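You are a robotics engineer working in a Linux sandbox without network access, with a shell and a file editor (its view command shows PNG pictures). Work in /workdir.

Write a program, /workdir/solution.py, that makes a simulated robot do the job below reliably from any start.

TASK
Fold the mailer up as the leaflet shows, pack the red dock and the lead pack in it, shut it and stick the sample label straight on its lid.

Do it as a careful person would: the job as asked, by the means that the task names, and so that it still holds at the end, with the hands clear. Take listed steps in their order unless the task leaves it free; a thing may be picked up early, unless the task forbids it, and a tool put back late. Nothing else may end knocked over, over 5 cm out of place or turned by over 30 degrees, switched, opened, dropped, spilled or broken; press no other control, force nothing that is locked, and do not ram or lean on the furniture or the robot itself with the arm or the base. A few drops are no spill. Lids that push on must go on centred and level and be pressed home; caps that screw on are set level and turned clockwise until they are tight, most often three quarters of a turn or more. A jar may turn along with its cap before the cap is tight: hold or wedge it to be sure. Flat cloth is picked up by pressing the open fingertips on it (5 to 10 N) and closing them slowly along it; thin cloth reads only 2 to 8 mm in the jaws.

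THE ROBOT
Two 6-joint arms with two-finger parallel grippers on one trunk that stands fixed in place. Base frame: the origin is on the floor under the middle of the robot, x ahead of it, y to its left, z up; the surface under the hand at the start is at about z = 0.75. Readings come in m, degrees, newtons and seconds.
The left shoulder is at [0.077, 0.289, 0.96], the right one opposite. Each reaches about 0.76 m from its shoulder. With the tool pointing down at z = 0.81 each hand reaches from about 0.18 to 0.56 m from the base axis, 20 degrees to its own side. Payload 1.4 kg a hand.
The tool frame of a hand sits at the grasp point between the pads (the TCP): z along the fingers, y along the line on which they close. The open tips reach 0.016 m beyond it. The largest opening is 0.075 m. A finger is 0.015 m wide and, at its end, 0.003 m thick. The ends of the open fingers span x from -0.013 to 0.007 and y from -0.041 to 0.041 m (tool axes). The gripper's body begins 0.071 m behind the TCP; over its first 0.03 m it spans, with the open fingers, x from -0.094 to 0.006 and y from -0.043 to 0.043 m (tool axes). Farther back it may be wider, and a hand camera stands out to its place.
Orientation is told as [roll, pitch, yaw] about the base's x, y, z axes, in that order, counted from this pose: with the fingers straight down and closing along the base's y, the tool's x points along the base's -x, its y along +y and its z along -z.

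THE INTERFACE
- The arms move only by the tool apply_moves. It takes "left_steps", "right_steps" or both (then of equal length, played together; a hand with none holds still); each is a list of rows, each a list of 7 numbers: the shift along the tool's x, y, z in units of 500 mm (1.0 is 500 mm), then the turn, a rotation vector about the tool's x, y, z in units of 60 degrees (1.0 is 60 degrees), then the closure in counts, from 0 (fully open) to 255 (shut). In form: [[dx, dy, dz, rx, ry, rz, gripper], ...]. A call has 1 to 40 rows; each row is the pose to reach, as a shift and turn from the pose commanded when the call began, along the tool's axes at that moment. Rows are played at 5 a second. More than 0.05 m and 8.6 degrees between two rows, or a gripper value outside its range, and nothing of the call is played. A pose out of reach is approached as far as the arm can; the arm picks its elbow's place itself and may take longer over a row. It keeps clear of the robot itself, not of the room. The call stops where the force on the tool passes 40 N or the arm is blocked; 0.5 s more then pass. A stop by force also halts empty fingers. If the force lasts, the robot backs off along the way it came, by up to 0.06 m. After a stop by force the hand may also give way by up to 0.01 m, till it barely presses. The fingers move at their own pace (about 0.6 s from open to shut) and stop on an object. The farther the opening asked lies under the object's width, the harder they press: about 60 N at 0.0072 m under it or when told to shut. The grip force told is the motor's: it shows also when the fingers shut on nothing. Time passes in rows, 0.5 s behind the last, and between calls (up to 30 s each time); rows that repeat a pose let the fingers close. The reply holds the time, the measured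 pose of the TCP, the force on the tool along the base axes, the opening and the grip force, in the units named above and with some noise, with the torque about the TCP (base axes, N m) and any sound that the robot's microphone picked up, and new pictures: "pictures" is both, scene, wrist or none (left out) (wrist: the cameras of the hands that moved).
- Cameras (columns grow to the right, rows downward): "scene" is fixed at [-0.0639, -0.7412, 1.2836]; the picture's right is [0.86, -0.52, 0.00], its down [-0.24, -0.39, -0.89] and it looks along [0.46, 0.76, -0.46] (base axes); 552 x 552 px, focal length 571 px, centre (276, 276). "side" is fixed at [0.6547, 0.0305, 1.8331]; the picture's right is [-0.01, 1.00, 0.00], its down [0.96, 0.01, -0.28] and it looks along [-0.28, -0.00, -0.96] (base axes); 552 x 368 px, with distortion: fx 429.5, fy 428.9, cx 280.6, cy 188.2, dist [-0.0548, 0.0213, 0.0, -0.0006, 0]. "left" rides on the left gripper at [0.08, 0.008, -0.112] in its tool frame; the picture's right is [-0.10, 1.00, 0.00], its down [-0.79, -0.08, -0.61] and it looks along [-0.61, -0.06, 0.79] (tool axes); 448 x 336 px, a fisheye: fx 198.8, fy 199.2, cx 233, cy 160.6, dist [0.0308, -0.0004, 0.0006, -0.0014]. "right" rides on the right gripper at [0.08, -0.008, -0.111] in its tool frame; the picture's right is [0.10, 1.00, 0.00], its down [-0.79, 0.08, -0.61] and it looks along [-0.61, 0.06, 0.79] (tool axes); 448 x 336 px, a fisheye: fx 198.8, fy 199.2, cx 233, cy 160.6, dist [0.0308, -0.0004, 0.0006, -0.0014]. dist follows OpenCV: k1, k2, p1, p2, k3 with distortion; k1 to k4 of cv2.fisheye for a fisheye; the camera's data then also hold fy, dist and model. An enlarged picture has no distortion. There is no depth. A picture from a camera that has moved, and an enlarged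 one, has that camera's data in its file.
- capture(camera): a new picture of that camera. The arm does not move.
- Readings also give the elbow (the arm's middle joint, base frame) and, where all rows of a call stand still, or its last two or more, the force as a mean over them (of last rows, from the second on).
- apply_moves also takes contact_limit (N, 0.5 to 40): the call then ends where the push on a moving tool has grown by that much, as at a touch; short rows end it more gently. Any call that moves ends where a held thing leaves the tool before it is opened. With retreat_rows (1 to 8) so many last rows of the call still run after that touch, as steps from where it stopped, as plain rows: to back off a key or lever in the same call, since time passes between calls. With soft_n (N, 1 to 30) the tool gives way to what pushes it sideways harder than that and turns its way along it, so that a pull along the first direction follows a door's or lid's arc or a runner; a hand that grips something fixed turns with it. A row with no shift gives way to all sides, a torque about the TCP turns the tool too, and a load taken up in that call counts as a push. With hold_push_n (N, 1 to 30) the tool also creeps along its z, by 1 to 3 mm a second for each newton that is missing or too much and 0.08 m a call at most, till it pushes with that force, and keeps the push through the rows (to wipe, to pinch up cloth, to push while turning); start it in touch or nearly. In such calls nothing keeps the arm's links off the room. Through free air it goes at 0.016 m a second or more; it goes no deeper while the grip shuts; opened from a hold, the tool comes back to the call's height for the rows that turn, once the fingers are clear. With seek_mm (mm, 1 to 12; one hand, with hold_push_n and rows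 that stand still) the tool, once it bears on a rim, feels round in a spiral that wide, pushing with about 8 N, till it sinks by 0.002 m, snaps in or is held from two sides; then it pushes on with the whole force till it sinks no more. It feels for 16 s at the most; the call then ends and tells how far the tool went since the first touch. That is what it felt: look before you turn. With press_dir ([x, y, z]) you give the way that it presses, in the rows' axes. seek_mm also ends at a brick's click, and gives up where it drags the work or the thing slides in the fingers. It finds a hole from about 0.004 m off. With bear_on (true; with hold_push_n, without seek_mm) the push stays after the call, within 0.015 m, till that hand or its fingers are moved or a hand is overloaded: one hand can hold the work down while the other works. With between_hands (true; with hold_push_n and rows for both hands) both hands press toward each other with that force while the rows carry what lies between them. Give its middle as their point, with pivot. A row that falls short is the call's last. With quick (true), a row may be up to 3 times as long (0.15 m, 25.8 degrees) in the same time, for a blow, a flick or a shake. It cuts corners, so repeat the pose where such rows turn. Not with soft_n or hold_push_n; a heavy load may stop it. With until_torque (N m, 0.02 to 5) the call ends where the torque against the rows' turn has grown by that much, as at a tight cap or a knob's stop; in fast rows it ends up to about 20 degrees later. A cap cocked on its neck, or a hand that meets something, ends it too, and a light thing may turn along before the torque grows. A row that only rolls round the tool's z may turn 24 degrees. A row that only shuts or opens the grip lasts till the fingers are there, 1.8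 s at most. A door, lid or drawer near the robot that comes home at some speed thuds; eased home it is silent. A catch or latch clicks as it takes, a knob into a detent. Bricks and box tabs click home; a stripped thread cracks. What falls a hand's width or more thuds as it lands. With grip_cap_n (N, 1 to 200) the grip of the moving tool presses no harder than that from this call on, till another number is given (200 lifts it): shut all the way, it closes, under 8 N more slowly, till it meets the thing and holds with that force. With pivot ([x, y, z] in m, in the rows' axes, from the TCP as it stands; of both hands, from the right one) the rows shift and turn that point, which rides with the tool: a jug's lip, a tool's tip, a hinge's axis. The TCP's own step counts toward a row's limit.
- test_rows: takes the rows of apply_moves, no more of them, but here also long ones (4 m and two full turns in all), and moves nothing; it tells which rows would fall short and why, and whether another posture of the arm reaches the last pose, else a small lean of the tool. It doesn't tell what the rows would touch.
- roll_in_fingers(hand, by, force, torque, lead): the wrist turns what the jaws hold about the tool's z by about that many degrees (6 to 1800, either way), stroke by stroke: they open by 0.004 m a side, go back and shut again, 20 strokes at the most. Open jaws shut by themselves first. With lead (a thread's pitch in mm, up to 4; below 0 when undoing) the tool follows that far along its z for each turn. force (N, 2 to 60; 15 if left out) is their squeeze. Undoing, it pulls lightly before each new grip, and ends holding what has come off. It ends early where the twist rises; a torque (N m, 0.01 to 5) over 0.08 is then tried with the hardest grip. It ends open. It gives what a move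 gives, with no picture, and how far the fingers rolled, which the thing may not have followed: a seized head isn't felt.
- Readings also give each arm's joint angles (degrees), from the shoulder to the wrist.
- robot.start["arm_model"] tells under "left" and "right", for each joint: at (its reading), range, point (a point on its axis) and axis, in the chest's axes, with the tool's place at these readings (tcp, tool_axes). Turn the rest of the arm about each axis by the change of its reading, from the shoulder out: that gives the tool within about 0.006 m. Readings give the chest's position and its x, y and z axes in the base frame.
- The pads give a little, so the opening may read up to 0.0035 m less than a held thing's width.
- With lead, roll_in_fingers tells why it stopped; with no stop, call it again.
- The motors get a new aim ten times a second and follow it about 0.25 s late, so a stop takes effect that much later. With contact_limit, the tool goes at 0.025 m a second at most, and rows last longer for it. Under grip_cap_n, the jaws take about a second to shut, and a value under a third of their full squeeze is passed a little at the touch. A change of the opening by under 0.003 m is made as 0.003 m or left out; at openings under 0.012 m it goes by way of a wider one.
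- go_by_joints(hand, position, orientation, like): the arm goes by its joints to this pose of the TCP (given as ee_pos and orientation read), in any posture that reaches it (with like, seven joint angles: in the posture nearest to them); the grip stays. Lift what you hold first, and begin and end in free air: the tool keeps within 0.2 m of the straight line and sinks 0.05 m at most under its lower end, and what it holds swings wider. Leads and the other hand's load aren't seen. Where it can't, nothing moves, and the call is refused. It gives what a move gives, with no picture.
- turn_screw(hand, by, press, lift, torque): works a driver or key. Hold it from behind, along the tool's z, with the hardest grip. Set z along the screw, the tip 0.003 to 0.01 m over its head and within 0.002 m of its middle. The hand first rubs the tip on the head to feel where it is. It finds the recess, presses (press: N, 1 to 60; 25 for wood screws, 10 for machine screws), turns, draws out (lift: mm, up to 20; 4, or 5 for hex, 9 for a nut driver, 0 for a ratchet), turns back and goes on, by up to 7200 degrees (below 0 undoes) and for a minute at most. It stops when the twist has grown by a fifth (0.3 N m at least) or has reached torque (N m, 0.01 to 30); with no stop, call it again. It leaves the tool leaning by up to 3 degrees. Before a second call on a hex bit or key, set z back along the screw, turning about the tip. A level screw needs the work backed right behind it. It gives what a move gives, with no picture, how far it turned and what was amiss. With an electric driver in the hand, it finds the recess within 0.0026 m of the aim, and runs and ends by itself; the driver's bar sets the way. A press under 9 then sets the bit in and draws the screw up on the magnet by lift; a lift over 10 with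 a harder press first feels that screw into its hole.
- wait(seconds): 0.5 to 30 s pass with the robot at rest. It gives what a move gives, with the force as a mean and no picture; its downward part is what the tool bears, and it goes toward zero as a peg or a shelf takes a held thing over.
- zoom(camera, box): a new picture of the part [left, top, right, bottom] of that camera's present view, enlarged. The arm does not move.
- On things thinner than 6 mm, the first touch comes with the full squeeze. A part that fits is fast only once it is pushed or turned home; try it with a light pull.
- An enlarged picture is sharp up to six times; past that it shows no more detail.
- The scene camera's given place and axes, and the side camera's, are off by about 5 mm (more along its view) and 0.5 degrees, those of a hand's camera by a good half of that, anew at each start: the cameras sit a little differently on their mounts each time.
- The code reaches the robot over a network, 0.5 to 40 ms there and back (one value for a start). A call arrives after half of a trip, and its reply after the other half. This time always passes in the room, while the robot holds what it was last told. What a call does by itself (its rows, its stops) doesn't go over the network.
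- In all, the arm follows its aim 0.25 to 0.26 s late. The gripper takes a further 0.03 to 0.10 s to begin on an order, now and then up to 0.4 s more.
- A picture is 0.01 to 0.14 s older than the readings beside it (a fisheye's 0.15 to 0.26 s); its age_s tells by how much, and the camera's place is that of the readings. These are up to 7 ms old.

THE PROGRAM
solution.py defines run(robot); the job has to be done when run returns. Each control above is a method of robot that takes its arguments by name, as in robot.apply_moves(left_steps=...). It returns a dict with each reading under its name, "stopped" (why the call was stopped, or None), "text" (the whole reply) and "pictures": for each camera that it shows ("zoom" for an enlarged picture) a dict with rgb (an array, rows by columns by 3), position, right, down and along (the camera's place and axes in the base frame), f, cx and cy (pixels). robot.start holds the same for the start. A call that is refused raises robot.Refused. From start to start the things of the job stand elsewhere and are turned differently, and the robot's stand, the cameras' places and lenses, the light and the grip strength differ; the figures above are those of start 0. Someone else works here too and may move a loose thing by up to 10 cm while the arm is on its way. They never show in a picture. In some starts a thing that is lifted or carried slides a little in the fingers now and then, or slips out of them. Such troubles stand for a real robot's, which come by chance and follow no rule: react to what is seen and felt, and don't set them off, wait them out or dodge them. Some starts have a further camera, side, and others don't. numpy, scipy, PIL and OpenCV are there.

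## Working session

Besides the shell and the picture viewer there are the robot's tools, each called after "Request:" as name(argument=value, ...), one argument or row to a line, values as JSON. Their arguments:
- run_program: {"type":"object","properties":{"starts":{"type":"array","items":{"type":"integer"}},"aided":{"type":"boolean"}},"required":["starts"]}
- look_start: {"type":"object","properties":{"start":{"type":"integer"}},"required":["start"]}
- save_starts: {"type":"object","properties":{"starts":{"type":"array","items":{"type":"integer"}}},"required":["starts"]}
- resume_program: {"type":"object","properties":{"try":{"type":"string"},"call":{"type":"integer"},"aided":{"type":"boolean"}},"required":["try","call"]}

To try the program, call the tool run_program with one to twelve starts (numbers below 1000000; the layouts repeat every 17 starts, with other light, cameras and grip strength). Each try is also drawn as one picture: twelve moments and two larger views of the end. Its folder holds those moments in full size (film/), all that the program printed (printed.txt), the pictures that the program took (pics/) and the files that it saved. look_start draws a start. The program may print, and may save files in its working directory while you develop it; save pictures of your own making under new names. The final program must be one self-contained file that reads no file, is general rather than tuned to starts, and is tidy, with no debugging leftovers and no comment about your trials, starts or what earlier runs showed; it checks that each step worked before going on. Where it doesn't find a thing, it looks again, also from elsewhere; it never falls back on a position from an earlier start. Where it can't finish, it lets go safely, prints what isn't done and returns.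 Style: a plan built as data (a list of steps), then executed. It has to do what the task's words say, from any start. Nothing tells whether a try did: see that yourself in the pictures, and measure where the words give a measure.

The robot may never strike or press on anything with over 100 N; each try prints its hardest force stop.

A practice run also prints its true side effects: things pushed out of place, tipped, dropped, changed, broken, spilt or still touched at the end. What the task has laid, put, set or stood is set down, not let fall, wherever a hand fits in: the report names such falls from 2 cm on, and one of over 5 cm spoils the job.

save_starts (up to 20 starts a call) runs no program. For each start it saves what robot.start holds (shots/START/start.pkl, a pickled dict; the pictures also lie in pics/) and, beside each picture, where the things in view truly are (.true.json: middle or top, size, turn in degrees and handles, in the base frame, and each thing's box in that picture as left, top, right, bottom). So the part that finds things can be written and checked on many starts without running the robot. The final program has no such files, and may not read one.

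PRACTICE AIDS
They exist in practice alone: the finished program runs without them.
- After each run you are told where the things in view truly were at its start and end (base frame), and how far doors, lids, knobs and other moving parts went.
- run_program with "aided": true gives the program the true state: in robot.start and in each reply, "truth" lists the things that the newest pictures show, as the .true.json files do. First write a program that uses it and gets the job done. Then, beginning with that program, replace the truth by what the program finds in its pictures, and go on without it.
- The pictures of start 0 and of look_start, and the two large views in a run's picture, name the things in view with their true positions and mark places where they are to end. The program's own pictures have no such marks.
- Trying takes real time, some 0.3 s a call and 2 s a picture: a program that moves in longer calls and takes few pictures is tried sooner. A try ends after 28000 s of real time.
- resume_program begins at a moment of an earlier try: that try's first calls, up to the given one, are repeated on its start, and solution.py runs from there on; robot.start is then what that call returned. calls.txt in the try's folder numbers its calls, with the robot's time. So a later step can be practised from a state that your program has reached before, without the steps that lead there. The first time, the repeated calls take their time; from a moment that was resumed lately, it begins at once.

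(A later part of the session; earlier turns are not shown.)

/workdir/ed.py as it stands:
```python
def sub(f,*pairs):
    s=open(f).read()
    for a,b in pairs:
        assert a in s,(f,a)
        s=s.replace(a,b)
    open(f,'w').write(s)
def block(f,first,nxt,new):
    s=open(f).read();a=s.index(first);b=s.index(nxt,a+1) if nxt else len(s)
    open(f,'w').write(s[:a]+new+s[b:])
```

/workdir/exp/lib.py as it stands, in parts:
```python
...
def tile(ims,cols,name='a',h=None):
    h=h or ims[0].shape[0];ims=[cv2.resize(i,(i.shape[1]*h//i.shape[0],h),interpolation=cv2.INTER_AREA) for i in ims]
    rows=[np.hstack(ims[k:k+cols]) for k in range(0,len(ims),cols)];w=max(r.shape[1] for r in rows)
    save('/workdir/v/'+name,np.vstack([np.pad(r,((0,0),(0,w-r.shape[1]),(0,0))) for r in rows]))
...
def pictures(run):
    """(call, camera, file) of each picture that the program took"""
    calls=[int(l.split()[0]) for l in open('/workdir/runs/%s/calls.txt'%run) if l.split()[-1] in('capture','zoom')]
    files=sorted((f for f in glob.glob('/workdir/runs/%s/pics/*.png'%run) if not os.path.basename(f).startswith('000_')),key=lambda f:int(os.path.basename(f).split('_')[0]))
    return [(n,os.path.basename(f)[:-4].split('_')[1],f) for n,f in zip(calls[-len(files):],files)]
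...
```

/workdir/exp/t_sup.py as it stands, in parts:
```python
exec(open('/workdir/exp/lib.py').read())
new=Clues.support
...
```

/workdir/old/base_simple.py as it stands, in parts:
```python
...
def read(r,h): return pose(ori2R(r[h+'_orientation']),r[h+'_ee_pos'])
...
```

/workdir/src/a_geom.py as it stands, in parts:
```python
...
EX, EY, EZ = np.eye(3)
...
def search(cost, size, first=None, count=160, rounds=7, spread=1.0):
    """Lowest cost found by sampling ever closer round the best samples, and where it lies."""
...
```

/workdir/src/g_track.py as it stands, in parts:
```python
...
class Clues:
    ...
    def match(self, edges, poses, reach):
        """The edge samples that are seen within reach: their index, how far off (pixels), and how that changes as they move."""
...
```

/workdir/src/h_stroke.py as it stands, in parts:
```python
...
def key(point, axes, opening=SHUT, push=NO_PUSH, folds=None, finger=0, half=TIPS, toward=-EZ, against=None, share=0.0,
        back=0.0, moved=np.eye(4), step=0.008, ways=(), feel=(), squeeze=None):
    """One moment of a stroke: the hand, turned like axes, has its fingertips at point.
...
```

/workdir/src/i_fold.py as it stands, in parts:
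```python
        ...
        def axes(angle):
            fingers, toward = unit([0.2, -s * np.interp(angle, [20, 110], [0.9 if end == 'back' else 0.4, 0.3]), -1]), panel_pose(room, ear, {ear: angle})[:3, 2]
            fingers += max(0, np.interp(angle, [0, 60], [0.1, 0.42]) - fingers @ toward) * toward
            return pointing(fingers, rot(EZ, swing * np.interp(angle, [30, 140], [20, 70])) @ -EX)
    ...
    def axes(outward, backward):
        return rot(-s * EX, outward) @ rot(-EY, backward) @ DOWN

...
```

```bash
cd /workdir && grep -n "find_thing\|\.places\|LOADS\|\.load\b\|taking(\|putting(\|packing(\|\.packed\|found_again\|check_load\|SHAPES" src/*.py | grep -v "^src/k_pack\|^src/g_zsurvey" | cut -c1-220; grep -n "DEV" src/g_zsurvey.py src/p_plan.py; grep -n "def to_pack" -A32 src/*.py | cut -d- -f3- ; cat /tmp/sup?.txt
```

```text
src/e_room.py:33:        self.places, self.things, self.keep_off = {}, {}, dict(BODY)
src/e_room.py:35:        self.clicked, self.packed, self.carried, self.wing_arm = set(), set(), 0, None
src/f_rig.py:13:        self.load, self.load_line = None, None      # what it carries, and points along its middle in the hand's frame
src/f_rig.py:202:            if arm.load:
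src/f_rig.py:204:            if arm.load and arm.load_line is not None:
src/g_track.py:244:            if not arm.load and (T := watch_pose(rig, arm, swing)) is not None:
src/i_fold.py:75:    rig.move(arm, arm.goal, None if arm.load else min(arm.width + 0.016, OPEN))
src/i_fold.py:322:            if not arm.load and rig.room.folds[panel] > least and rig.room.folds['lid' if panel == 'front' else 'back'] < 15]
src/i_fold.py:330:    return [shift(0.018 * unit((rim[apart.argmin()] - room.places['tray'][:3, 3]) * [1, 1, 0]) @ room.M[:3, :3])]
src/j_lid.py:40:    perform(rig, strokes, steadying(rig) if room.packed else holding(rig, (15, 10), (8, 15)), dwell=4)
src/l_label.py:102:    stroke.frame = fit_label(clues, found_again(room, clues, 'label', room.places['label']) @ ON_FEEDER, (6, 6, 5, 1, 1, 5))
src/l_label.py:111:            arm.load, arm.load_line = ('label', grasp), None
src/l_label.py:133:    stroke = laying(arm, room, arm.load[1]).choose(room)
src/l_label.py:139:    arm.load = None
src/l_label.py:151:    stroke = laying(arm, rig.room, arm.load[1])
src/l_label.py:152:    stroke.frame, stroke.touching = rig.room.places['feeder'] @ ON_FEEDER, ('feeder',)
src/l_label.py:155:    arm.load = None
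src/l_label.py:182:    first, second = (packing(nearest_arm(rig, located(rig, name)), rig.room, name).choose(rig.room) for name in LOADS)
src/l_label.py:196:    room.things = {**room.things, **{name: block(T, 0.15, 0.11, -0.05, 0.15) for name, T in room.places.items() if name != 'tray'}}
src/p_plan.py:54:    return lambda room: name in room.packed
src/p_plan.py:74:    *[Step('packing', 'pack the ' + name, pack, (name,), packed(name), 6, look_inside) for name in LOADS],
src/p_plan.py:129:            elif arm.load:
src/g_zsurvey.py:105:    log('   find', name, round(min(f[0] for f in found) * 1e3, 1))  # DEV
src/g_zsurvey.py:184:    dump(rig, 'close', clues, truth=rig.reply.get('truth'))  # DEV
src/g_zsurvey.py:225:    log('   close', ((inv(expected) @ T)[:2, 3] * 1e3).round(1), yaw_of(inv(expected) @ T).round(1))  # DEV
src/p_plan.py:97:    STEP[0] = step.name; log('##', step.name)  # DEV
src/p_plan.py:102:        log('TROUBLE', trouble)  # DEV
src/p_plan.py:118:                log('GIVEN UP', trouble)  # DEV
src/l_label.py:181:def to_pack(rig):
    first, second = (packing(nearest_arm(rig, located(rig, name)), rig.room, name).choose(rig.room) for name in LOADS)
    return [first], [[second]]


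def to_finish(rig):
    ways, later = label_ways(rig), copy.copy(rig.room)
    later.folds = {**later.folds, 'lid': 7}
    lays = [lay for cost, _, lay, _ in ways if cost < min(way[0] for way in ways) + 0.25]
    return lays, [[shutting(arm, later, arm.s * EY) for arm in rig.arms.values()], pinning(rig.other(lays[0].arm), later)[::3]]


def place_mailer(rig, purpose):
    """While its front wall is still a handle, the mailer goes where it leaves room round the things and for the strokes of that purpose."""
    (strokes, also), room = purpose(rig), copy.copy(rig.room)
    room.things = {**room.things, **{name: block(T, 0.15, 0.11, -0.05, 0.15) for name, T in room.places.items() if name != 'tray'}}
    M, lowest, staying = best_place(room, strokes, min(stroke.tight for stroke in strokes), also, 2.2)
    if lowest < staying - 2.5:
        carry(rig, M)
    else:
        room.placed.add(purpose.__name__)
# 0
120_186_158 lift a wing q 0.62 0.64 FEL 3>-4(-7)
120_188_268 fold in the right  q 0.78 0.81 FER 0>92(92)
# 100
# 200
117_170_173 raise the back wal q 0.44 0.45 WL 7>12(41?)
# 300
# 0
# 100
120_193_379 roll in the right  q 0.73 0.73 WL 56>66(56)
120_195_408 roll in the right  q 0.21 0.20 WR 41>38(38) IR 109>149(69)
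120_195_416 roll in the right  q 0.23 0.25 WR 62>39(38?)
# 200
# 300
```

```bash
cd /workdir && for r in 125_start204 125_start212 120_start197; do echo $r; grep -B7 go_by runs/$r/calls.txt | awk '{printf "%s:%s:%s ",$1,$2,substr($4,1,3)}'; echo; done; grep -B4 -A4 "force on the tool" runs/120_start197/log.txt | cut -c1-160; grep -n "def rolling" -B30 -A125 src/i_fold.py | grep -v '# DEV' | cut -d- -f2-
```

```text
125_start204
339:626.3:cap 340:626.3:cap 341:626.4:zoo 342:635.3:app 343:635.3:cap 344:636.0:app 345:638.9:app 346:639.6:go_ 347:640.3:go_ --:: 372:680.7:cap 373:680.7:cap 374:694.0:app 375:694.0:cap 376:694.8:app 377:695.5:app 378:698.2:app 379:698.9:go_ 380:699.6:go_ 
125_start212
371:675.4:cap 372:675.4:zoo 373:686.3:app 374:686.3:cap 375:687.0:app 376:687.8:app 377:690.5:app 378:691.2:go_ 379:691.9:go_ --:: 386:701.4:zoo 387:710.5:app 388:710.5:cap 389:711.3:app 390:712.0:app 391:712.8:app 392:715.4:app 393:716.2:go_ 394:716.9:go_ 
120_start197
468:812.6:app 469:817.8:app 470:817.8:cap 471:817.8:cap 472:817.9:zoo 473:819.2:wai 474:823.8:app 475:824.5:go_ 476:825.2:go_ 
     7 @466 [ 2. -1. -1.] [-0.8] 164 [165] 90/90/164/-0 w 23 22
== @473 t819 q0.76/1 back=90 BEL=90 BER=90 front=90 FEL=90 FER=90 IL=90 IR=90 lid=-58(-52?) OL=90 OR=90 TL=90 TR=90 tuck=64 WL=96 M 388 72 -9
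## bend the right wing
   plan right 0 0.0 [0.] 0.02 [-0.1 -0.2  0.1  0.4  0.1]
   ! 474 stopped in row 14 (left hand): the force on the tool passed its limit at 46 N (the readings are from after the stop); the commanded pose is now the mea
TROUBLE a move fell short: stopped in row 14 (left hand): the force on the tool passed its limit at 46 N (the readings are from after the stop); the commanded p
== @483 t834 q0.74/1 back=90 BEL=90 BER=90 front=90 FEL=90 FER=90 IL=90 IR=90 lid=-58 OL=90 OR=90 TL=90 TR=90 tuck=63(66?) WL=96 M 386 72 -8
## bend the right wing
   plan right 0 0.11 [0.2] 0.06 [-0.  -0.1 -0.2 -0.3  0.2]
   near 0.61 [-0.9 -3.9  4.6] [ 1.2 -0.2  0.8]
        lowest, _, x = found[0]
        if lowest < enough:
            break
    return place(x), lowest, lying(here[None])[0] + 20 * tight ** 2


def make_room(rig, strokes, tight, held=NO_PUSH):
    """Moves the mailer to where the strokes are less tight. False if it lies well enough, or as well as it can."""
    if tight < (0.9 if rig.room.placed else 0.6) or rig.room.carried >= 2 + 2 * (tight > 0.9) or not handles(rig):
        return False
    M, lowest, staying = best_place(rig.room, strokes, tight if tight > 0.9 else min(stroke.tight for stroke in strokes), held=held)
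    if better := lowest < staying - 1.5 and max(np.divide(gap(M, rig.room.M), (0.012, 4))) > 1:
        carry(rig, M)
    return better


def side_folds(side, outer, rolled):
    top = max(12, rolled - 125)
    return {'outer ' + side: outer, 'top ' + side: top, 'inner ' + side: rolled - top}


# Lifting a side: the outer wall's angle, both upper creases', the hand's lean outward, the opening (mm), and the push inward and upward.
LIFTING = [(4, 60, 32, 0, 0.9, 1.6), (26, 56, 32, 0, 0.6, 1.2), (50, 54, 34, 30, 0.4, 0.8), (72, 54, 38, 64, 0.3, 0.2), (86, 60, 40, 64, 0.6, -0.8)]
# Rolling it in: both upper creases, the outer fingertip's height, the hand's lean outward and toward the robot, the opening, and the push.
ROLLING = [(73, 50, 32, 23, 58, 1.5, -1.6), (91, 49, 20, 24, 52, 1.8, -2), (112, 43, 10, 27, 46, 1.8, -2.2),
           (137, 30, 5, 31, 36, 1.6, -2.4), (157, 17, 0, 35, 26, 1.2, -2.4), (180, 16, 0, 36, 2, 1.2, -2)]
PALM = mm(5, 0, -76)


455:def rolling(arm, room, side, half_up):
    """One finger gets under the kinked side flap and lifts it. The other one then keeps the outer wall up while the jaws roll the flap in.

    They squeeze the inner wall against the ears, where the slot is, and the palm presses the tab home.
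    A flap that is half up already is taken from behind."""
    s, inner = SIDE[side], 'inner ' + side
    outer, rolled, inward = room.folds['outer ' + side], room.folds['top ' + side] + room.folds[inner], -s * EY
    home = dict.fromkeys(side_folds(side, 90, 180), 90.0)

    def axes(outward, backward):
        return rot(-s * EX, outward) @ rot(-EY, backward) @ DOWN

    def lifting(a, b, outward, opening, push, lift):
        folds, r = side_folds(side, a, max(b, rolled + 22)), np.interp(rolled, [35, 60], [44, 32])
        return key(axes=axes(outward, 23), opening=opening / 1000, finger=-s, half=PAD, folds=folds, push=push * inward + lift * EZ,
                   ways=[inward, EZ], share=1 - a / 90, **on_face(room, inner, mm(0, s * (INNER_Y + r), 0), folds))

    def backing(a, b, height, outward, backward, opening, push, lift):
        folds, x = side_folds(side, a, b), np.interp(backward, [23, 38], [0, 18])
        return key(axes=axes(outward, backward), opening=opening / 1000, finger=s, half=PAD, folds=folds, push=push * inward + lift * EZ,
                   ways=[inward, EZ][int(a > 86):], **on_face(room, 'outer ' + side, mm(x, s * (TOP_Y - 64 + height), 0), folds))

    def astride(y, z, opening, out=0.0, down=0.0, **more):
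        push = np.r_[-out * inward - down * EZ, np.cross(axes(0, 38) @ PALM, -down * EZ)]
        return key(mm(18, s * y, z), axes(0, 38), opening, push, home, -s, NO_PUSH, **more)
    if half_up:
        behind = dict(backing(outer - 8, rolled, 48, 44, 23, 58, 0, 0), folds={})
        parts = [[dict(behind, back=0.06)], [dict(behind, back=0.01)],
                 [dict(backing(a, rolled, 50, 44, 23, 58, push, 0), ways=inward[None])
                  for a, push in ((56, 0.7), (70, 1.5), (82, 2), (88, 2.2), (88, 2.2)) if a > min(outer, 90) - 8]]
    else:
        edge = apply(panel_pose(room, inner), mm(0, s * 213, 0))
        low = dict(axes=axes(30, 23), point=edge - min(edge[2], max(0.019, edge[2] / 2)) * EZ, share=1)
        before, down = dict(low, point=low['point'] - 0.012 * inward), (-1.5 if edge[2] < 0.018 else 0.0) * EZ
        parts = [[key(back=0.06, **before), key(back=0.012, step=0.012, **before)],
                 [key(push=down, step=0.002, **before)] * 2 + [key(push=down + inward, **dict(low, point=low['point'] + 0.018 * inward))],
                 [lifting(*row) for row in LIFTING if row[0] > outer]]
    firm = np.interp(max(room.folds['front'], room.folds['back']), [79, 87], [0.3, 1])      # only upright walls stop the outer wall
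    parts[2] += [backing(90, *row, firm * push, lift) for *row, push, lift in ROLLING]
    parts[2] += [astride(77, z, 0.002, out, down, step=0.002, squeeze=8) for z, out, down in [(15, 0, 0), (10, 0, 6), (9, 0, 16), (9, 0, 26)]]
    parts.append([astride(*row, step=0.012) for row in [(72, 14, 0.013), (66, 22, 0.026), (66, 90, 0.026)]])
    return Stroke(arm, room.M, parts, ((), [15 * EY, 3 * EX, 10 * EZ]), ('bench', 'front ear ' + side, 'back ear ' + side, *home), (), 0.11)


def gripping_front(rig, force=14):
    """The other hand takes the front wall from above and bears down on it during a stroke."""
    def hold(stroke):
        room, arm, holds, states = rig.room, rig.other(stroke.arm), [], [k['folds'] for k in stroke.keys]
        for camera in (EY, -EY):
            def at(folds=None, **more):
                return key(**from_above(room, 'front', mm(-94, arm.s * 36, 0.8), camera, -0.5 * arm.s * EY, folds), **more)
            parts = ([at(opening=0.024, back=back) for back in (0.04, 0.0)], [at()] * 4 + [at(push=-force * EZ)],
                     [at(folds, push=-force * EZ) for folds in states[stroke.works:stroke.leaves][::-4]],
                     [at(states[-1])] + [at(states[-1], opening=0.024, back=back, step=0.01) for back in (0.0, 0.0, 0.04)])
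            holds.append(Stroke(arm, room.M, parts, ([12 * panel_pose(room, 'front')[:3, 2]], ()), ('front',), [mm(0, 6, 0)], 0.04))
        return best_of(holds, room, Sweep(stroke.bodies()))
    return hold


def roll_side(rig, side):
    """Under the palm's steady press the wall creeps home till its tab clicks.

    If it does not, it is pressed anew; while no side holds them, the other hand stands the back and the front wall up for that."""
    room, clicks = rig.room, rig.clicks
    if side in rolled_in(room.folds) and room.tried['roll in the %s wall' % side] > 1:
        return room.clicked.add(side)

    def bear_on():
        for _ in range(15):
            if rig.clicks == clicks:
                rig.wait(4)

    def press_again(stroke):
        stroke.play(rig, stroke.leaves - 4, stroke.leaves)
        bear_on()

    def press_home(stroke, hold):
        room.folds.update(room.worked)
        bear_on()
        for end in sorted(('back', 'front'), key=room.folds.get):
            if rig.clicks == clicks and room.clicked:
                press_again(stroke)
            elif rig.clicks == clicks:
                prop = best_of(righting(hold.arm, room, end), room, Sweep(stroke.bodies()[:, stroke.leaves - 4:stroke.leaves]))
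                stroke.play(rig, stroke.leaves - 2, stroke.leaves - 1)
                hold.leave(rig)
                prop.begin(rig)
                stroke.play(rig, stroke.leaves - 3, stroke.leaves - 2)
                prop.work(rig)
                press_again(stroke)
                prop.leave(rig)
    slope = sum(room.folds[name] for name in side_folds(side, 0, 0)) * (room.folds['outer ' + side] > 24)
    strokes = [rolling(rig.arms[side], room, side, half_up) for half_up in {slope > 100, slope > 116}]
    try:
        perform(rig, strokes, gripping_front(rig) if room.clicked else holding(rig, (-5, 38), (12, 10), 16), 1, press_home)
    finally:
        rig.squeeze = FULL_SQUEEZE
        if rig.clicks > clicks:
            room.clicked.add(side)
            room.folds.update({'front ear ' + side: 90.0, 'back ear ' + side: 90.0, 'front': 89.0, 'back': 89.0})
        elif 'outer ' + side in room.worked:
            room.folds.update(zip(room.worked, (50, 30, 72)))
            room.righted.clear()
```

```bash
cd /workdir && cat > /tmp/p.py <<'E'
exec(open('/workdir/exp/lib.py').read())
ims=[]
for run,lo,hi in (('125_start204',339,400),('125_start212',370,410)):
    P=[p for p in pictures(run) if lo<=p[0]<=hi and p[1]!='right']
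    for n,c,f in P[:15]:
        im=cv2.resize(cv2.imread(f)[...,::-1],(400,320));cv2.putText(im,run[-3:]+'@%d %s'%(n,c),(5,20),0,0.6,(255,255,0),1);ims.append(im)
    ims+=[np.zeros((320,400,3),np.uint8)]*(-len(ims)%5)
tile(ims,5)
E
rm -f v/a.png; python3 /tmp/p.py; sed -n 346,420p runs/125_start204/calls.txt | awk '{printf "%s:%s:%s ",$1,$2,substr($4,1,3)}'; echo;  sed -n 377,440p runs/125_start212/calls.txt | awk '{printf "%s:%s:%s ",$1,$2,substr($4,1,3)}'
```

```text
346:639.6:go_ 347:640.3:go_ 348:641.5:app 349:643.4:app 350:645.5:app 351:649.5:app 352:649.5:cap 353:649.5:cap 354:649.6:zoo 355:665.1:app 356:665.1:cap 357:666.0:app 358:668.1:app 359:669.2:app 360:675.2:app 361:675.2:cap 362:675.2:cap 363:675.3:zoo 364:677.9:app 365:677.9:cap 366:677.9:cap 367:677.9:cap 368:678.0:cap 369:680.6:app 370:680.6:cap 371:680.7:cap 372:680.7:cap 373:680.7:cap 374:694.0:app 375:694.0:cap 376:694.8:app 377:695.5:app 378:698.2:app 379:698.9:go_ 380:699.6:go_ 381:700.8:app 382:702.8:app 383:704.9:app 384:709.0:app 385:709.1:cap 386:709.1:cap 387:709.1:zoo 388:716.7:app 389:716.7:cap 390:717.5:app 391:718.2:app 392:719.5:app 393:720.8:app 394:722.2:app 395:723.7:app 396:729.3:app 397:729.3:cap 398:729.3:cap 399:729.4:zoo 400:746.1:app 401:746.1:cap 402:746.9:app 403:748.8:app 404:749.7:app 405:755.9:app 406:755.9:cap 407:755.9:cap 408:756.0:zoo 409:758.7:app 410:758.8:cap 411:758.8:cap 412:758.8:cap 413:758.8:cap 414:761.5:app 415:761.5:cap 416:761.5:cap 417:761.5:cap 418:761.5:cap 419:773.9:app 420:773.9:cap 
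377:690.5:app 378:691.2:go_ 379:691.9:go_ 380:693.0:app 381:695.0:app 382:697.1:app 383:701.3:app 384:701.3:cap 385:701.3:cap 386:701.4:zoo 387:710.5:app 388:710.5:cap 389:711.3:app 390:712.0:app 391:712.8:app 392:715.4:app 393:716.2:go_ 394:716.9:go_ 395:718.0:app 396:720.1:app 397:722.2:app 398:726.4:app 399:726.4:cap 400:726.4:cap 401:726.5:zoo 402:732.6:app 403:732.6:cap 404:733.5:app 405:736.2:app 406:737.3:app 407:739.0:app 408:740.2:app 409:741.3:app 410:743.6:app 411:748.0:app 412:748.0:cap 413:748.0:cap 414:748.1:zoo 415:764.0:app 416:764.0:cap 417:764.9:app 418:767.0:app 419:768.0:app 420:773.9:app 421:773.9:cap 422:774.0:cap 423:774.0:zoo 424:777.3:app 425:777.3:cap 426:777.3:cap 427:777.3:cap 428:777.3:cap 429:780.0:app 430:780.0:cap 431:780.0:cap 432:780.1:cap 433:780.1:cap 434:793.3:app 435:793.3:cap 436:794.0:app 437:798.1:app 438:799.6:app 439:800.9:app 440:802.2:app 
```

View /workdir/v/a.png

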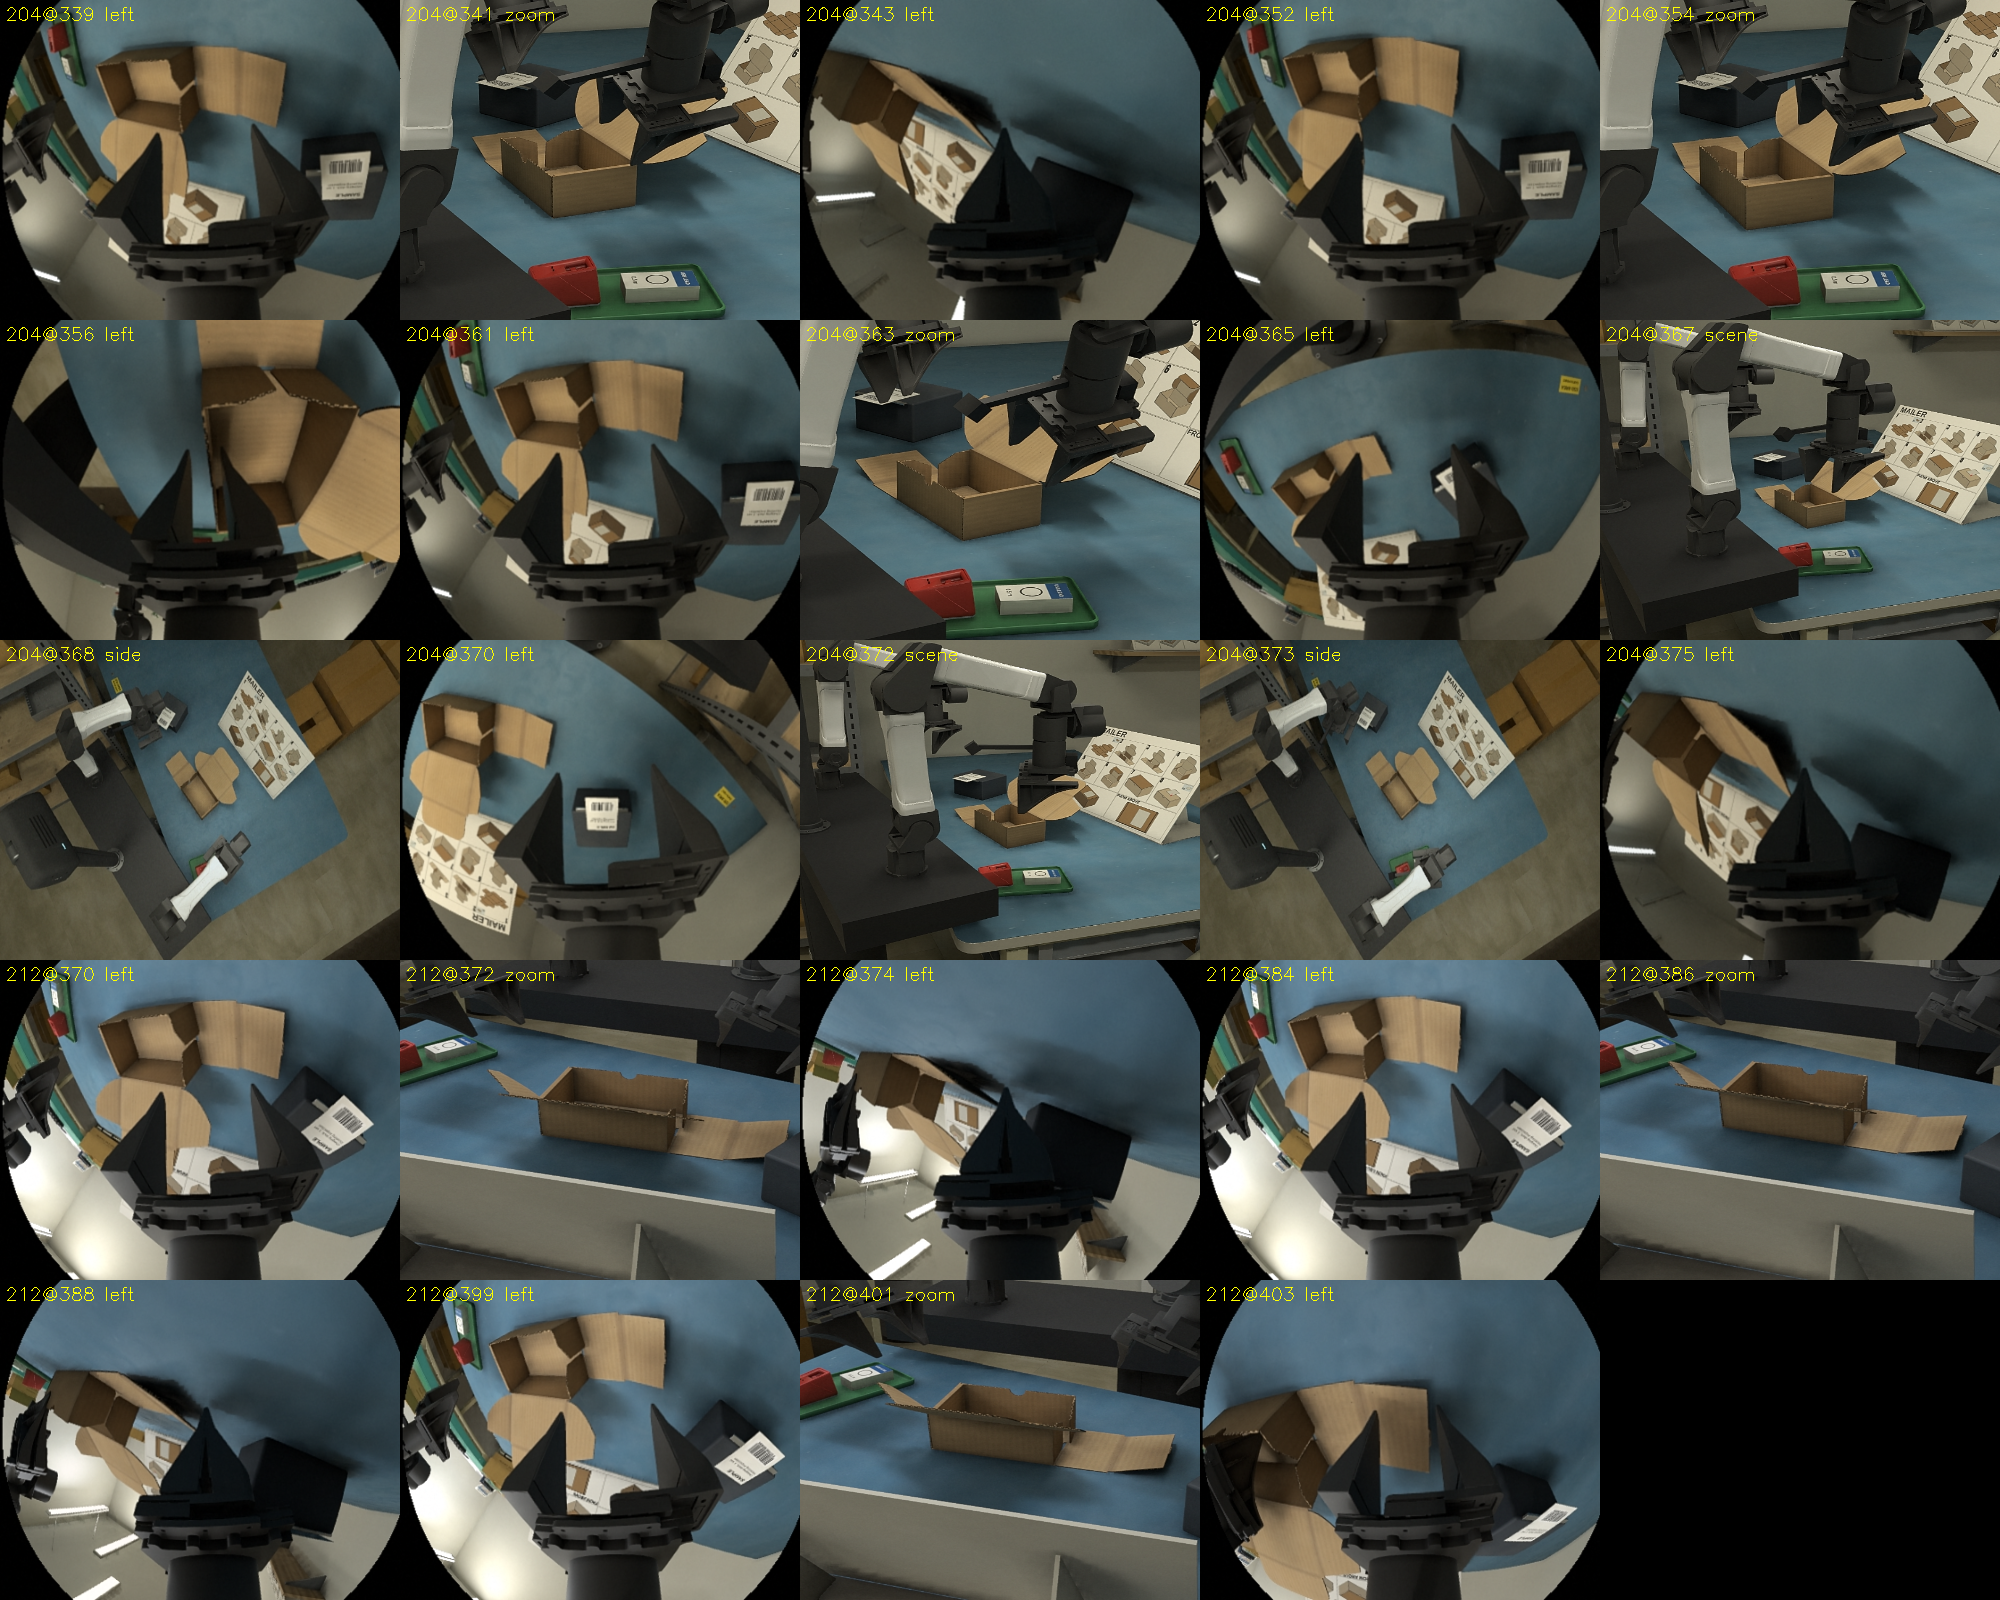

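```bash
cd /workdir && grep -h -B3 "force on the tool" runs/1[01]*/log.txt | grep -v "^TROUBLE\|^--\|^==" | cut -c1-110 | tail -30; cat /tmp/sup?.txt; cat > /tmp/e.py <<'E'
from ed import *
sub('src/i_fold.py',
('''        low = dict(axes=axes(30, 23), point=edge - min(edge[2], max(0.019, edge[2] / 2)) * EZ, share=1)
        before, down = dict(low, point=low['point'] - 0.012 * inward), (-1.5 if edge[2] < 0.018 else 0.0) * EZ
''','''        low = dict(axes=axes(30, 23), point=edge - np.clip(0.019, 0.5 * edge[2], 0.7 * edge[2]) * EZ, share=1)
        before = dict(low, point=low['point'] - 0.012 * inward)
'''),
('''[key(push=down, step=0.002, **before)] * 2 + [key(push=down + inward, **dict(low''','''[key(step=0.003, **before)] * 2 + [key(push=inward, **dict(low'''))
E
PYTHONPATH=. python3 /tmp/e.py; sed -n 1,60p src/a_geom.py | grep -n "import\|^def"; sed -n 60,140p src/a_geom.py | grep "^def"; grep -n "def flat_pose" -A8 src/a_geom.py; grep -n "def yaw_of" -A4 src/a_geom.py; grep -n "def gap" -A4 src/a_geom.py;  sed -n 92,112p src/l_label.py
```

```text
     16 @365 [ 3.  0. -2.] [] 90/51/127 [90, 90, 90] 88/78/0/41 w 7 2
     17 @366 [ 4. -1. -2.] [] 90/51/127 [90, 90, 90] 88/78/0/41 w 7 2
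     18 @367 [ 9. -2.  3.] [] 90/53/126 [90, 90, 90] 88/79/0/41 w 7 2
   ! 369 stopped in row 5 (left hand): the force on the tool passed its limit at 44 N (the readings are from a
   label fits [0.55 0.66 0.66 0.81 0.81 0.86 0.87 0.88 0.89]
   label [ 2.2 -0.6 -3.5  1.2 -0.7  0.3]
     3 @711 [-1.  0. -2.] [] 92/88/98/97 [90, 90, 90, 90] 89/91/98/97 w 20 20
   ! 712 stopped in row 2 (left hand): the force on the tool passed its limit at 40 N (the readings are from a
## roll in the left wall
   plan left 0 0.31 [-0.6  0.5  0.4] 0.16 [ 1.4 -0.8]
   near 0.79 [-3.6 -0.4 -2. ] [ 0.   0.2 -0.3]
   ! 457 stopped in row 8 (left hand): the force on the tool passed its limit at 44 N (the readings are from a
   ! 92 right hand out of reach, approached as far as the arm can: row 4 (row 4: the arm would meet the other 
   ! 96 right hand out of reach, approached as far as the arm can: row 3 (row 3: the arm would meet the other 
   ! 99 stopped in row 2 (left hand): the force on the tool passed its limit at 40 N (the readings are from af
## roll in the left wall
   plan left 0 0.3 [ 0.1  0.  -0.1] 0.04 [ 1.2 -0.4]
   near 0.75 [-0.3 -1.2 -0.7] [-0.3 -0.1  0.1]
   ! 409 stopped in row 9 (left hand): the force on the tool passed its limit at 40 N (the readings are from a
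## roll in the left wall
   plan left 0 0.42 [-0.6  0.5  0.1] 0.25 [ 1.6 -0.8]
   near 0.75 [-0.3 -0.6 -0.6] [-0.2 -0.1 -0.1]
   ! 438 stopped in row 7 (left hand): the force on the tool passed its limit at 44 N (the readings are from a
## roll in the left wall
   plan left 0 0.41 [-0.2  0.1 -0.1] 0.28 [ 1.7 -1. ]
   near 0.71 [-1.8  0.  -0.2] [-0.2 -0.2 -0. ]
   ! 475 stopped in row 8 (left hand): the force on the tool passed its limit at 50 N (the readings are from a
# 0
120_186_158 lift a wing q 0.62 0.64 FEL 3>-4(-7)
120_188_268 fold in the right  q 0.78 0.81 FER 0>92(92)
# 100
# 200
117_170_173 raise the back wal q 0.44 0.45 WL 7>12(41?)
# 300
# 400
117_185_173 raise the back wal q 0.60 0.67 front 79>84(85?)
117_185_212 fold in the right  q 0.63 0.69 front 78>83(85?)
# 0
# 100
120_193_379 roll in the right  q 0.73 0.73 WL 56>66(56)
120_195_408 roll in the right  q 0.21 0.20 WR 41>38(38) IR 109>149(69)
120_195_416 roll in the right  q 0.23 0.25 WR 62>39(38?)
# 200
# 300
117_178_644 crease the right w q 0.77 0.80 WR 64>81(78)
# 400
117_184_231 fold in the left b q 0.68 0.71 BEL 64>82(80)
117_185_193 fold in the left b q 0.63 0.71 front 79>84(85?)
1:import contextlib
2:import copy
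3:import re
4:from collections import Counter, namedtuple
6:import numpy as np
7:import cv2
8:from scipy.ndimage import map_coordinates
9:from scipy.optimize import least_squares
10:from scipy.spatial import ConvexHull
11:from scipy.spatial.transform import Rotation
27:def rv(v):
33:def rot(axis, degrees):
37:def log_rot(R):
41:def turned(R, v):
45:def pose(R, p):
51:def shift(p):
55:def turn_about(point, axis, degrees):
60:def inv(T):
def inv(T):
def apply(T, P):
def blend(A, B, t):
def gap(A, B):
def norm(v):
def unit(v):
def mm(*v):
def flat_pose(x, y, yaw, z=TABLE_Z):
def yaw_of(T):
def tool_axes(roll, pitch, yaw):
def pointing(fingers, camera):
def search(cost, size, first=None, count=160, rounds=7, spread=1.0):
95:def flat_pose(x, y, yaw, z=TABLE_Z):
96-    return pose(rot(EZ, yaw), np.stack(np.broadcast_arrays(x, y, z), -1))
97-
98-
99-def yaw_of(T):
100-    return np.degrees(np.arctan2(T[..., 1, 0], T[..., 0, 0]))
101-
102-
103-def tool_axes(roll, pitch, yaw):
99:def yaw_of(T):
100-    return np.degrees(np.arctan2(T[..., 1, 0], T[..., 0, 0]))
101-
102-
103-def tool_axes(roll, pitch, yaw):
76:def gap(A, B):
77-    """Distance (m) and angle (degrees) between poses."""
78-    D = inv(A) @ B
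79-    return norm(D[..., :3, 3]), np.degrees(norm(log_rot(D[..., :3, :3])))
80-
    """The hand looks at the label from close by before it takes it."""
    room, (_, stroke, lay, grasp) = rig.room, min(label_ways(rig), key=lambda way: way[0] + way[2].cost)
    arm = stroke.arm
    if max(stroke.tight, lay.tight) > 0.9:
        forget(room, 'label')
        raise NoRoom('no hand gets the label onto the lid')
    log('   plan', arm.hand, tuple(grasp), round(stroke.tight, 2), stroke.x.round(1))  # DEV
    rig.clear_way(rig.other(arm), stroke.bodies())
    stroke.come(rig)
    clues = close_up(rig, arm, stroke.frame[:3, 3])
    stroke.frame = fit_label(clues, found_again(room, clues, 'label', room.places['label']) @ ON_FEEDER, (6, 6, 5, 1, 1, 5))
    if stroke.frame is None:
        raise Trouble('the label cannot be made out')
    stroke.meet(rig)
    rig.settle(arm, 0.002, 2)
    forget(room, 'label')
    for _ in range(3):
        stroke.work(rig)
        if arm.width < 0.004:
            arm.load, arm.load_line = ('label', grasp), None
            return stroke.leave(rig)
```

```bash
cd /workdir && python3 - <<'E'
import glob,re,numpy as np
rows=[]
for f in sorted(glob.glob('runs/1[012]*_start*/log.txt')):
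    L=open(f).read().split('\n');last=''
    for i,l in enumerate(L):
        if l.startswith('=='): last=l
        if l.startswith('## roll in the'):
            s=l.split()[4][0].upper();g=lambda k:float((re.search(r' %s=(-?\d+)'%k,last) or [0,0])[1])
            body=[]
            for m in L[i+1:]:
                if m.startswith('=='): break
                body.append(m)
            if not any('near' in b for b in body) or any('carry' in b for b in body): continue
            o,t,n=g('O'+s),g('T'+s),g('I'+s)
            h=64*np.sin(np.radians(o))+5*np.sin(np.radians(o+t))+63*np.sin(np.radians(o+t+n))
            first=next((b for b in body if re.match(r'\s+\d+ @',b)),'')
            if o<10: rows.append((round(h),s,f[5:17],any('force on' in b for b in body),first[:60]))
for r in sorted(rows)[:60]: print(*r)
print(len(rows))
E
```

```text
0 L 103_start110 False 
0 L 105_start110 False      2 @471 [ 0. -8. -4.] [0. 0.] 50/40/72 [56, 12, 102] 90/
14 L 114_start159 False      6 @392 [ 0. -1.  0.] [0. 0.] -99 [] 90/88/44/0 w 2 0
14 L 114_start164 False      4 @412 [-4.  2. -4.] [0. 0.] 7/13/46 [4, 12, 48] 90/88/
15 L 114_start156 False      6 @387 [-0. -3.  1.] [0. 0.] -99 [] 90/88/32/0 w 2 0
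15 L 114_start156 True 
15 L 114_start164 False      6 @391 [ 1. -0.  0.] [0. 0.] -99 [] 90/88/1/39 w 1 0
15 L 117_start180 False      6 @390 [ 2. -2.  0.] [0. 0.] -99 [] 90/88/39/0 w 2 0
15 R 110_start138 False      4 @314 [-4.  0. -3.] [0. 0.] 9/13/40 [4, 12, 48] 86/82/
16 L 110_start142 False      4 @419 [-2.  4. -2.] [0. 0.] 10/13/42 [4, 12, 48] 91/88
16 L 110_start142 False      6 @399 [ 1. -1.  2.] [0. 0.] -99 [] 91/88/39/1 w 2 0
16 L 110_start143 False      4 @485 [-7. -3. -6.] [0. 0.] 3/14/48 [4, 12, 48] 90/88/
16 L 114_start163 False      4 @411 [-1.  2. -2.] [0. 0.] 8/14/43 [4, 12, 48] 91/88/
16 L 114_start163 False      6 @391 [ 0. -2. -2.] [0. 0.] -99 [] 91/88/38/0 w 2 0
16 L 117_start178 False      6 @416 [-1. -3. -1.] [0. 0.] -99 [] 91/88/0/37 w 2 0
16 L 117_start178 True 
16 L 117_start180 False      4 @410 [-0.  3. -2.] [0. 0.] 10/13/41 [4, 12, 48] 90/88
17 L 100_start108 False      4 @361 [-3.  3. -0.] [0. 0.] 5/13/46 [4, 12, 48] 84/80/
17 L 100_start113 False      6 @371 [-8. -0. -2.] [0. 0.] -99 [] 87/80/-1/40 w 2 0
18 L 100_start108 False      6 @341 [3. 1. 1.] [0. 0.] -99 [] 84/81/44/0 w 2 0
18 L 106_start130 False      6 @437 [-1. -2. -1.] [0. 0.] -99 [] 90/88/0/40 w 2 0
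18 L 106_start130 True 
18 L 110_start144 False      4 @459 [-3.  1. -4.] [0. 0.] 5/13/46 [4, 12, 48] 90/88/
18 L 110_start144 False      6 @439 [ 2. -0. -1.] [0. 0.] -99 [] 91/88/0/39 w 2 0
18 L 117_start181 False      4 @467 [-5.  3. -5.] [0. 0.] 10/12/43 [4, 12, 48] 90/88
18 L 117_start181 False      6 @446 [-0. -2. -1.] [0. 0.] -99 [] 90/88/0/31 w 2 0
18 L 120_start186 False      5 @648 [-3.  1. -2.] [0. 0.] 10/13/38 [4, 12, 48] 91/88
18 L 120_start186 False      6 @628 [ 4. -1.  1.] [0. 0.] -99 [] 91/88/36/0 w 2 0
18 L 120_start196 False      5 @378 [-6.  2. -5.] [0. 0.] 9/13/42 [4, 12, 48] 90/88/
18 L 120_start196 False      6 @358 [-1. -3.  0.] [0. 0.] -99 [] 91/88/40/1 w 2 0
18 R 106_start126 False      4 @285 [-4. -3. -4.] [0. 0.] 11/10/42 [4, 12, 48] 85/81
18 R 106_start134 False      4 @323 [-1. -4. -2.] [0. 0.] 11/11/42 [4, 12, 48] 87/81
18 R 114_start155 False      4 @345 [-2. -3. -2.] [0. 0.] 14/14/35 [4, 12, 48] 87/81
19 L 100_start110 False      6 @328 [ 0. -1.  0.] [0. 0.] -99 [] 87/75/0/36 w 2 0
19 L 100_start114 False      4 @313 [-2.  4. -4.] [0. 0.] 14/10/39 [4, 12, 48] 90/81
19 L 106_start127 False      4 @459 [ 3. -1.  0.] [0. 0.] -0/13/50 [4, 12, 48] 91/91
19 L 117_start178 False      6 @490 [ 4.  8. -2.] [0. 0.] -99 [] 91/89/0/37 w 2 0
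19 L 117_start178 True 
19 L 120_start199 False      5 @411 [-1.  2. -0.] [0. 0.] 10/13/40 [4, 12, 48] 90/88
19 R 114_start157 False      4 @336 [-3. -3. -3.] [0. 0.] 12/11/40 [4, 12, 48] 90/81
19 R 114_start157 False      6 @305 [-0.  1.  1.] [0. 0.] -99 [] 90/81/41/0 w 2 0
19 R 120_start185 False      5 @397 [-3. -2. -1.] [0. 0.] 7/13/44 [4, 12, 48] 87/84/
19 R 120_start185 False      6 @366 [ 3. -2.  2.] [0. 0.] -99 [] 88/83/37/1 w 2 0
20 L 117_start178 False      6 @454 [-2. -1. -2.] [0. 0.] -99 [] 91/88/0/37 w 2 0
20 R 110_start144 False      4 @344 [-2. -2. -3.] [0. 0.] 12/12/38 [4, 12, 48] 87/81
20 R 110_start144 False      6 @308 [ 3.  6. -1.] [0. 0.] -99 [] 87/81/0/39 w 2 0
21 L 100_start110 False      4 @348 [-3.  1. -3.] [0. 0.] 3/13/48 [4, 12, 48] 84/74/
21 L 106_start134 False      4 @408 [-3.  4. -4.] [0. 0.] 12/12/40 [4, 12, 48] 90/88
21 L 106_start134 False      6 @387 [ 1. -1.  0.] [0. 0.] -99 [] 90/88/1/39 w 2 0
21 L 114_start135 False      4 @583 [-2.  2. -1.] [0. 0.] 8/13/40 [4, 12, 48] 90/88/
21 L 114_start135 False      6 @563 [ 4.  3. -0.] [0. 0.] -99 [] 91/88/32/0 w 1 0
21 L 117_start169 False      4 @790 [-1.  0. -2.] [0. 0.] 9/13/39 [4, 12, 48] 90/88/
21 L 117_start169 False      6 @769 [ 5. -1. -0.] [0. 0.] -99 [] 91/88/34/-1 w 2 0
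21 L 117_start178 False      4 @512 [-6.  4. -7.] [0. 0.] 9/14/46 [4, 12, 48] 90/89/
21 L 120_start191 False      6 @375 [ 0. -1.  0.] [0. 0.] -99 [] 91/88/40/0 w 2 0
21 R 106_start130 False      4 @358 [-5. -2. -4.] [0. 0.] 10/12/42 [4, 12, 48] 85/80
21 R 120_start197 False      5 @309 [-3. -5. -3.] [0. 0.] 12/9/44 [4, 12, 48] 90/79/
22 L 100_start117 False      4 @349 [ 0.  4. -2.] [0. 0.] 13/11/40 [4, 12, 48] 85/81
22 L 100_start117 False      6 @328 [ 2. -2.  0.] [0. 0.] -99 [] 84/82/27/1 w 2 0
22 L 106_start130 False      4 @472 [-2.  1. -1.] [0. 0.] 6/12/46 [4, 12, 48] 90/88/
211
```

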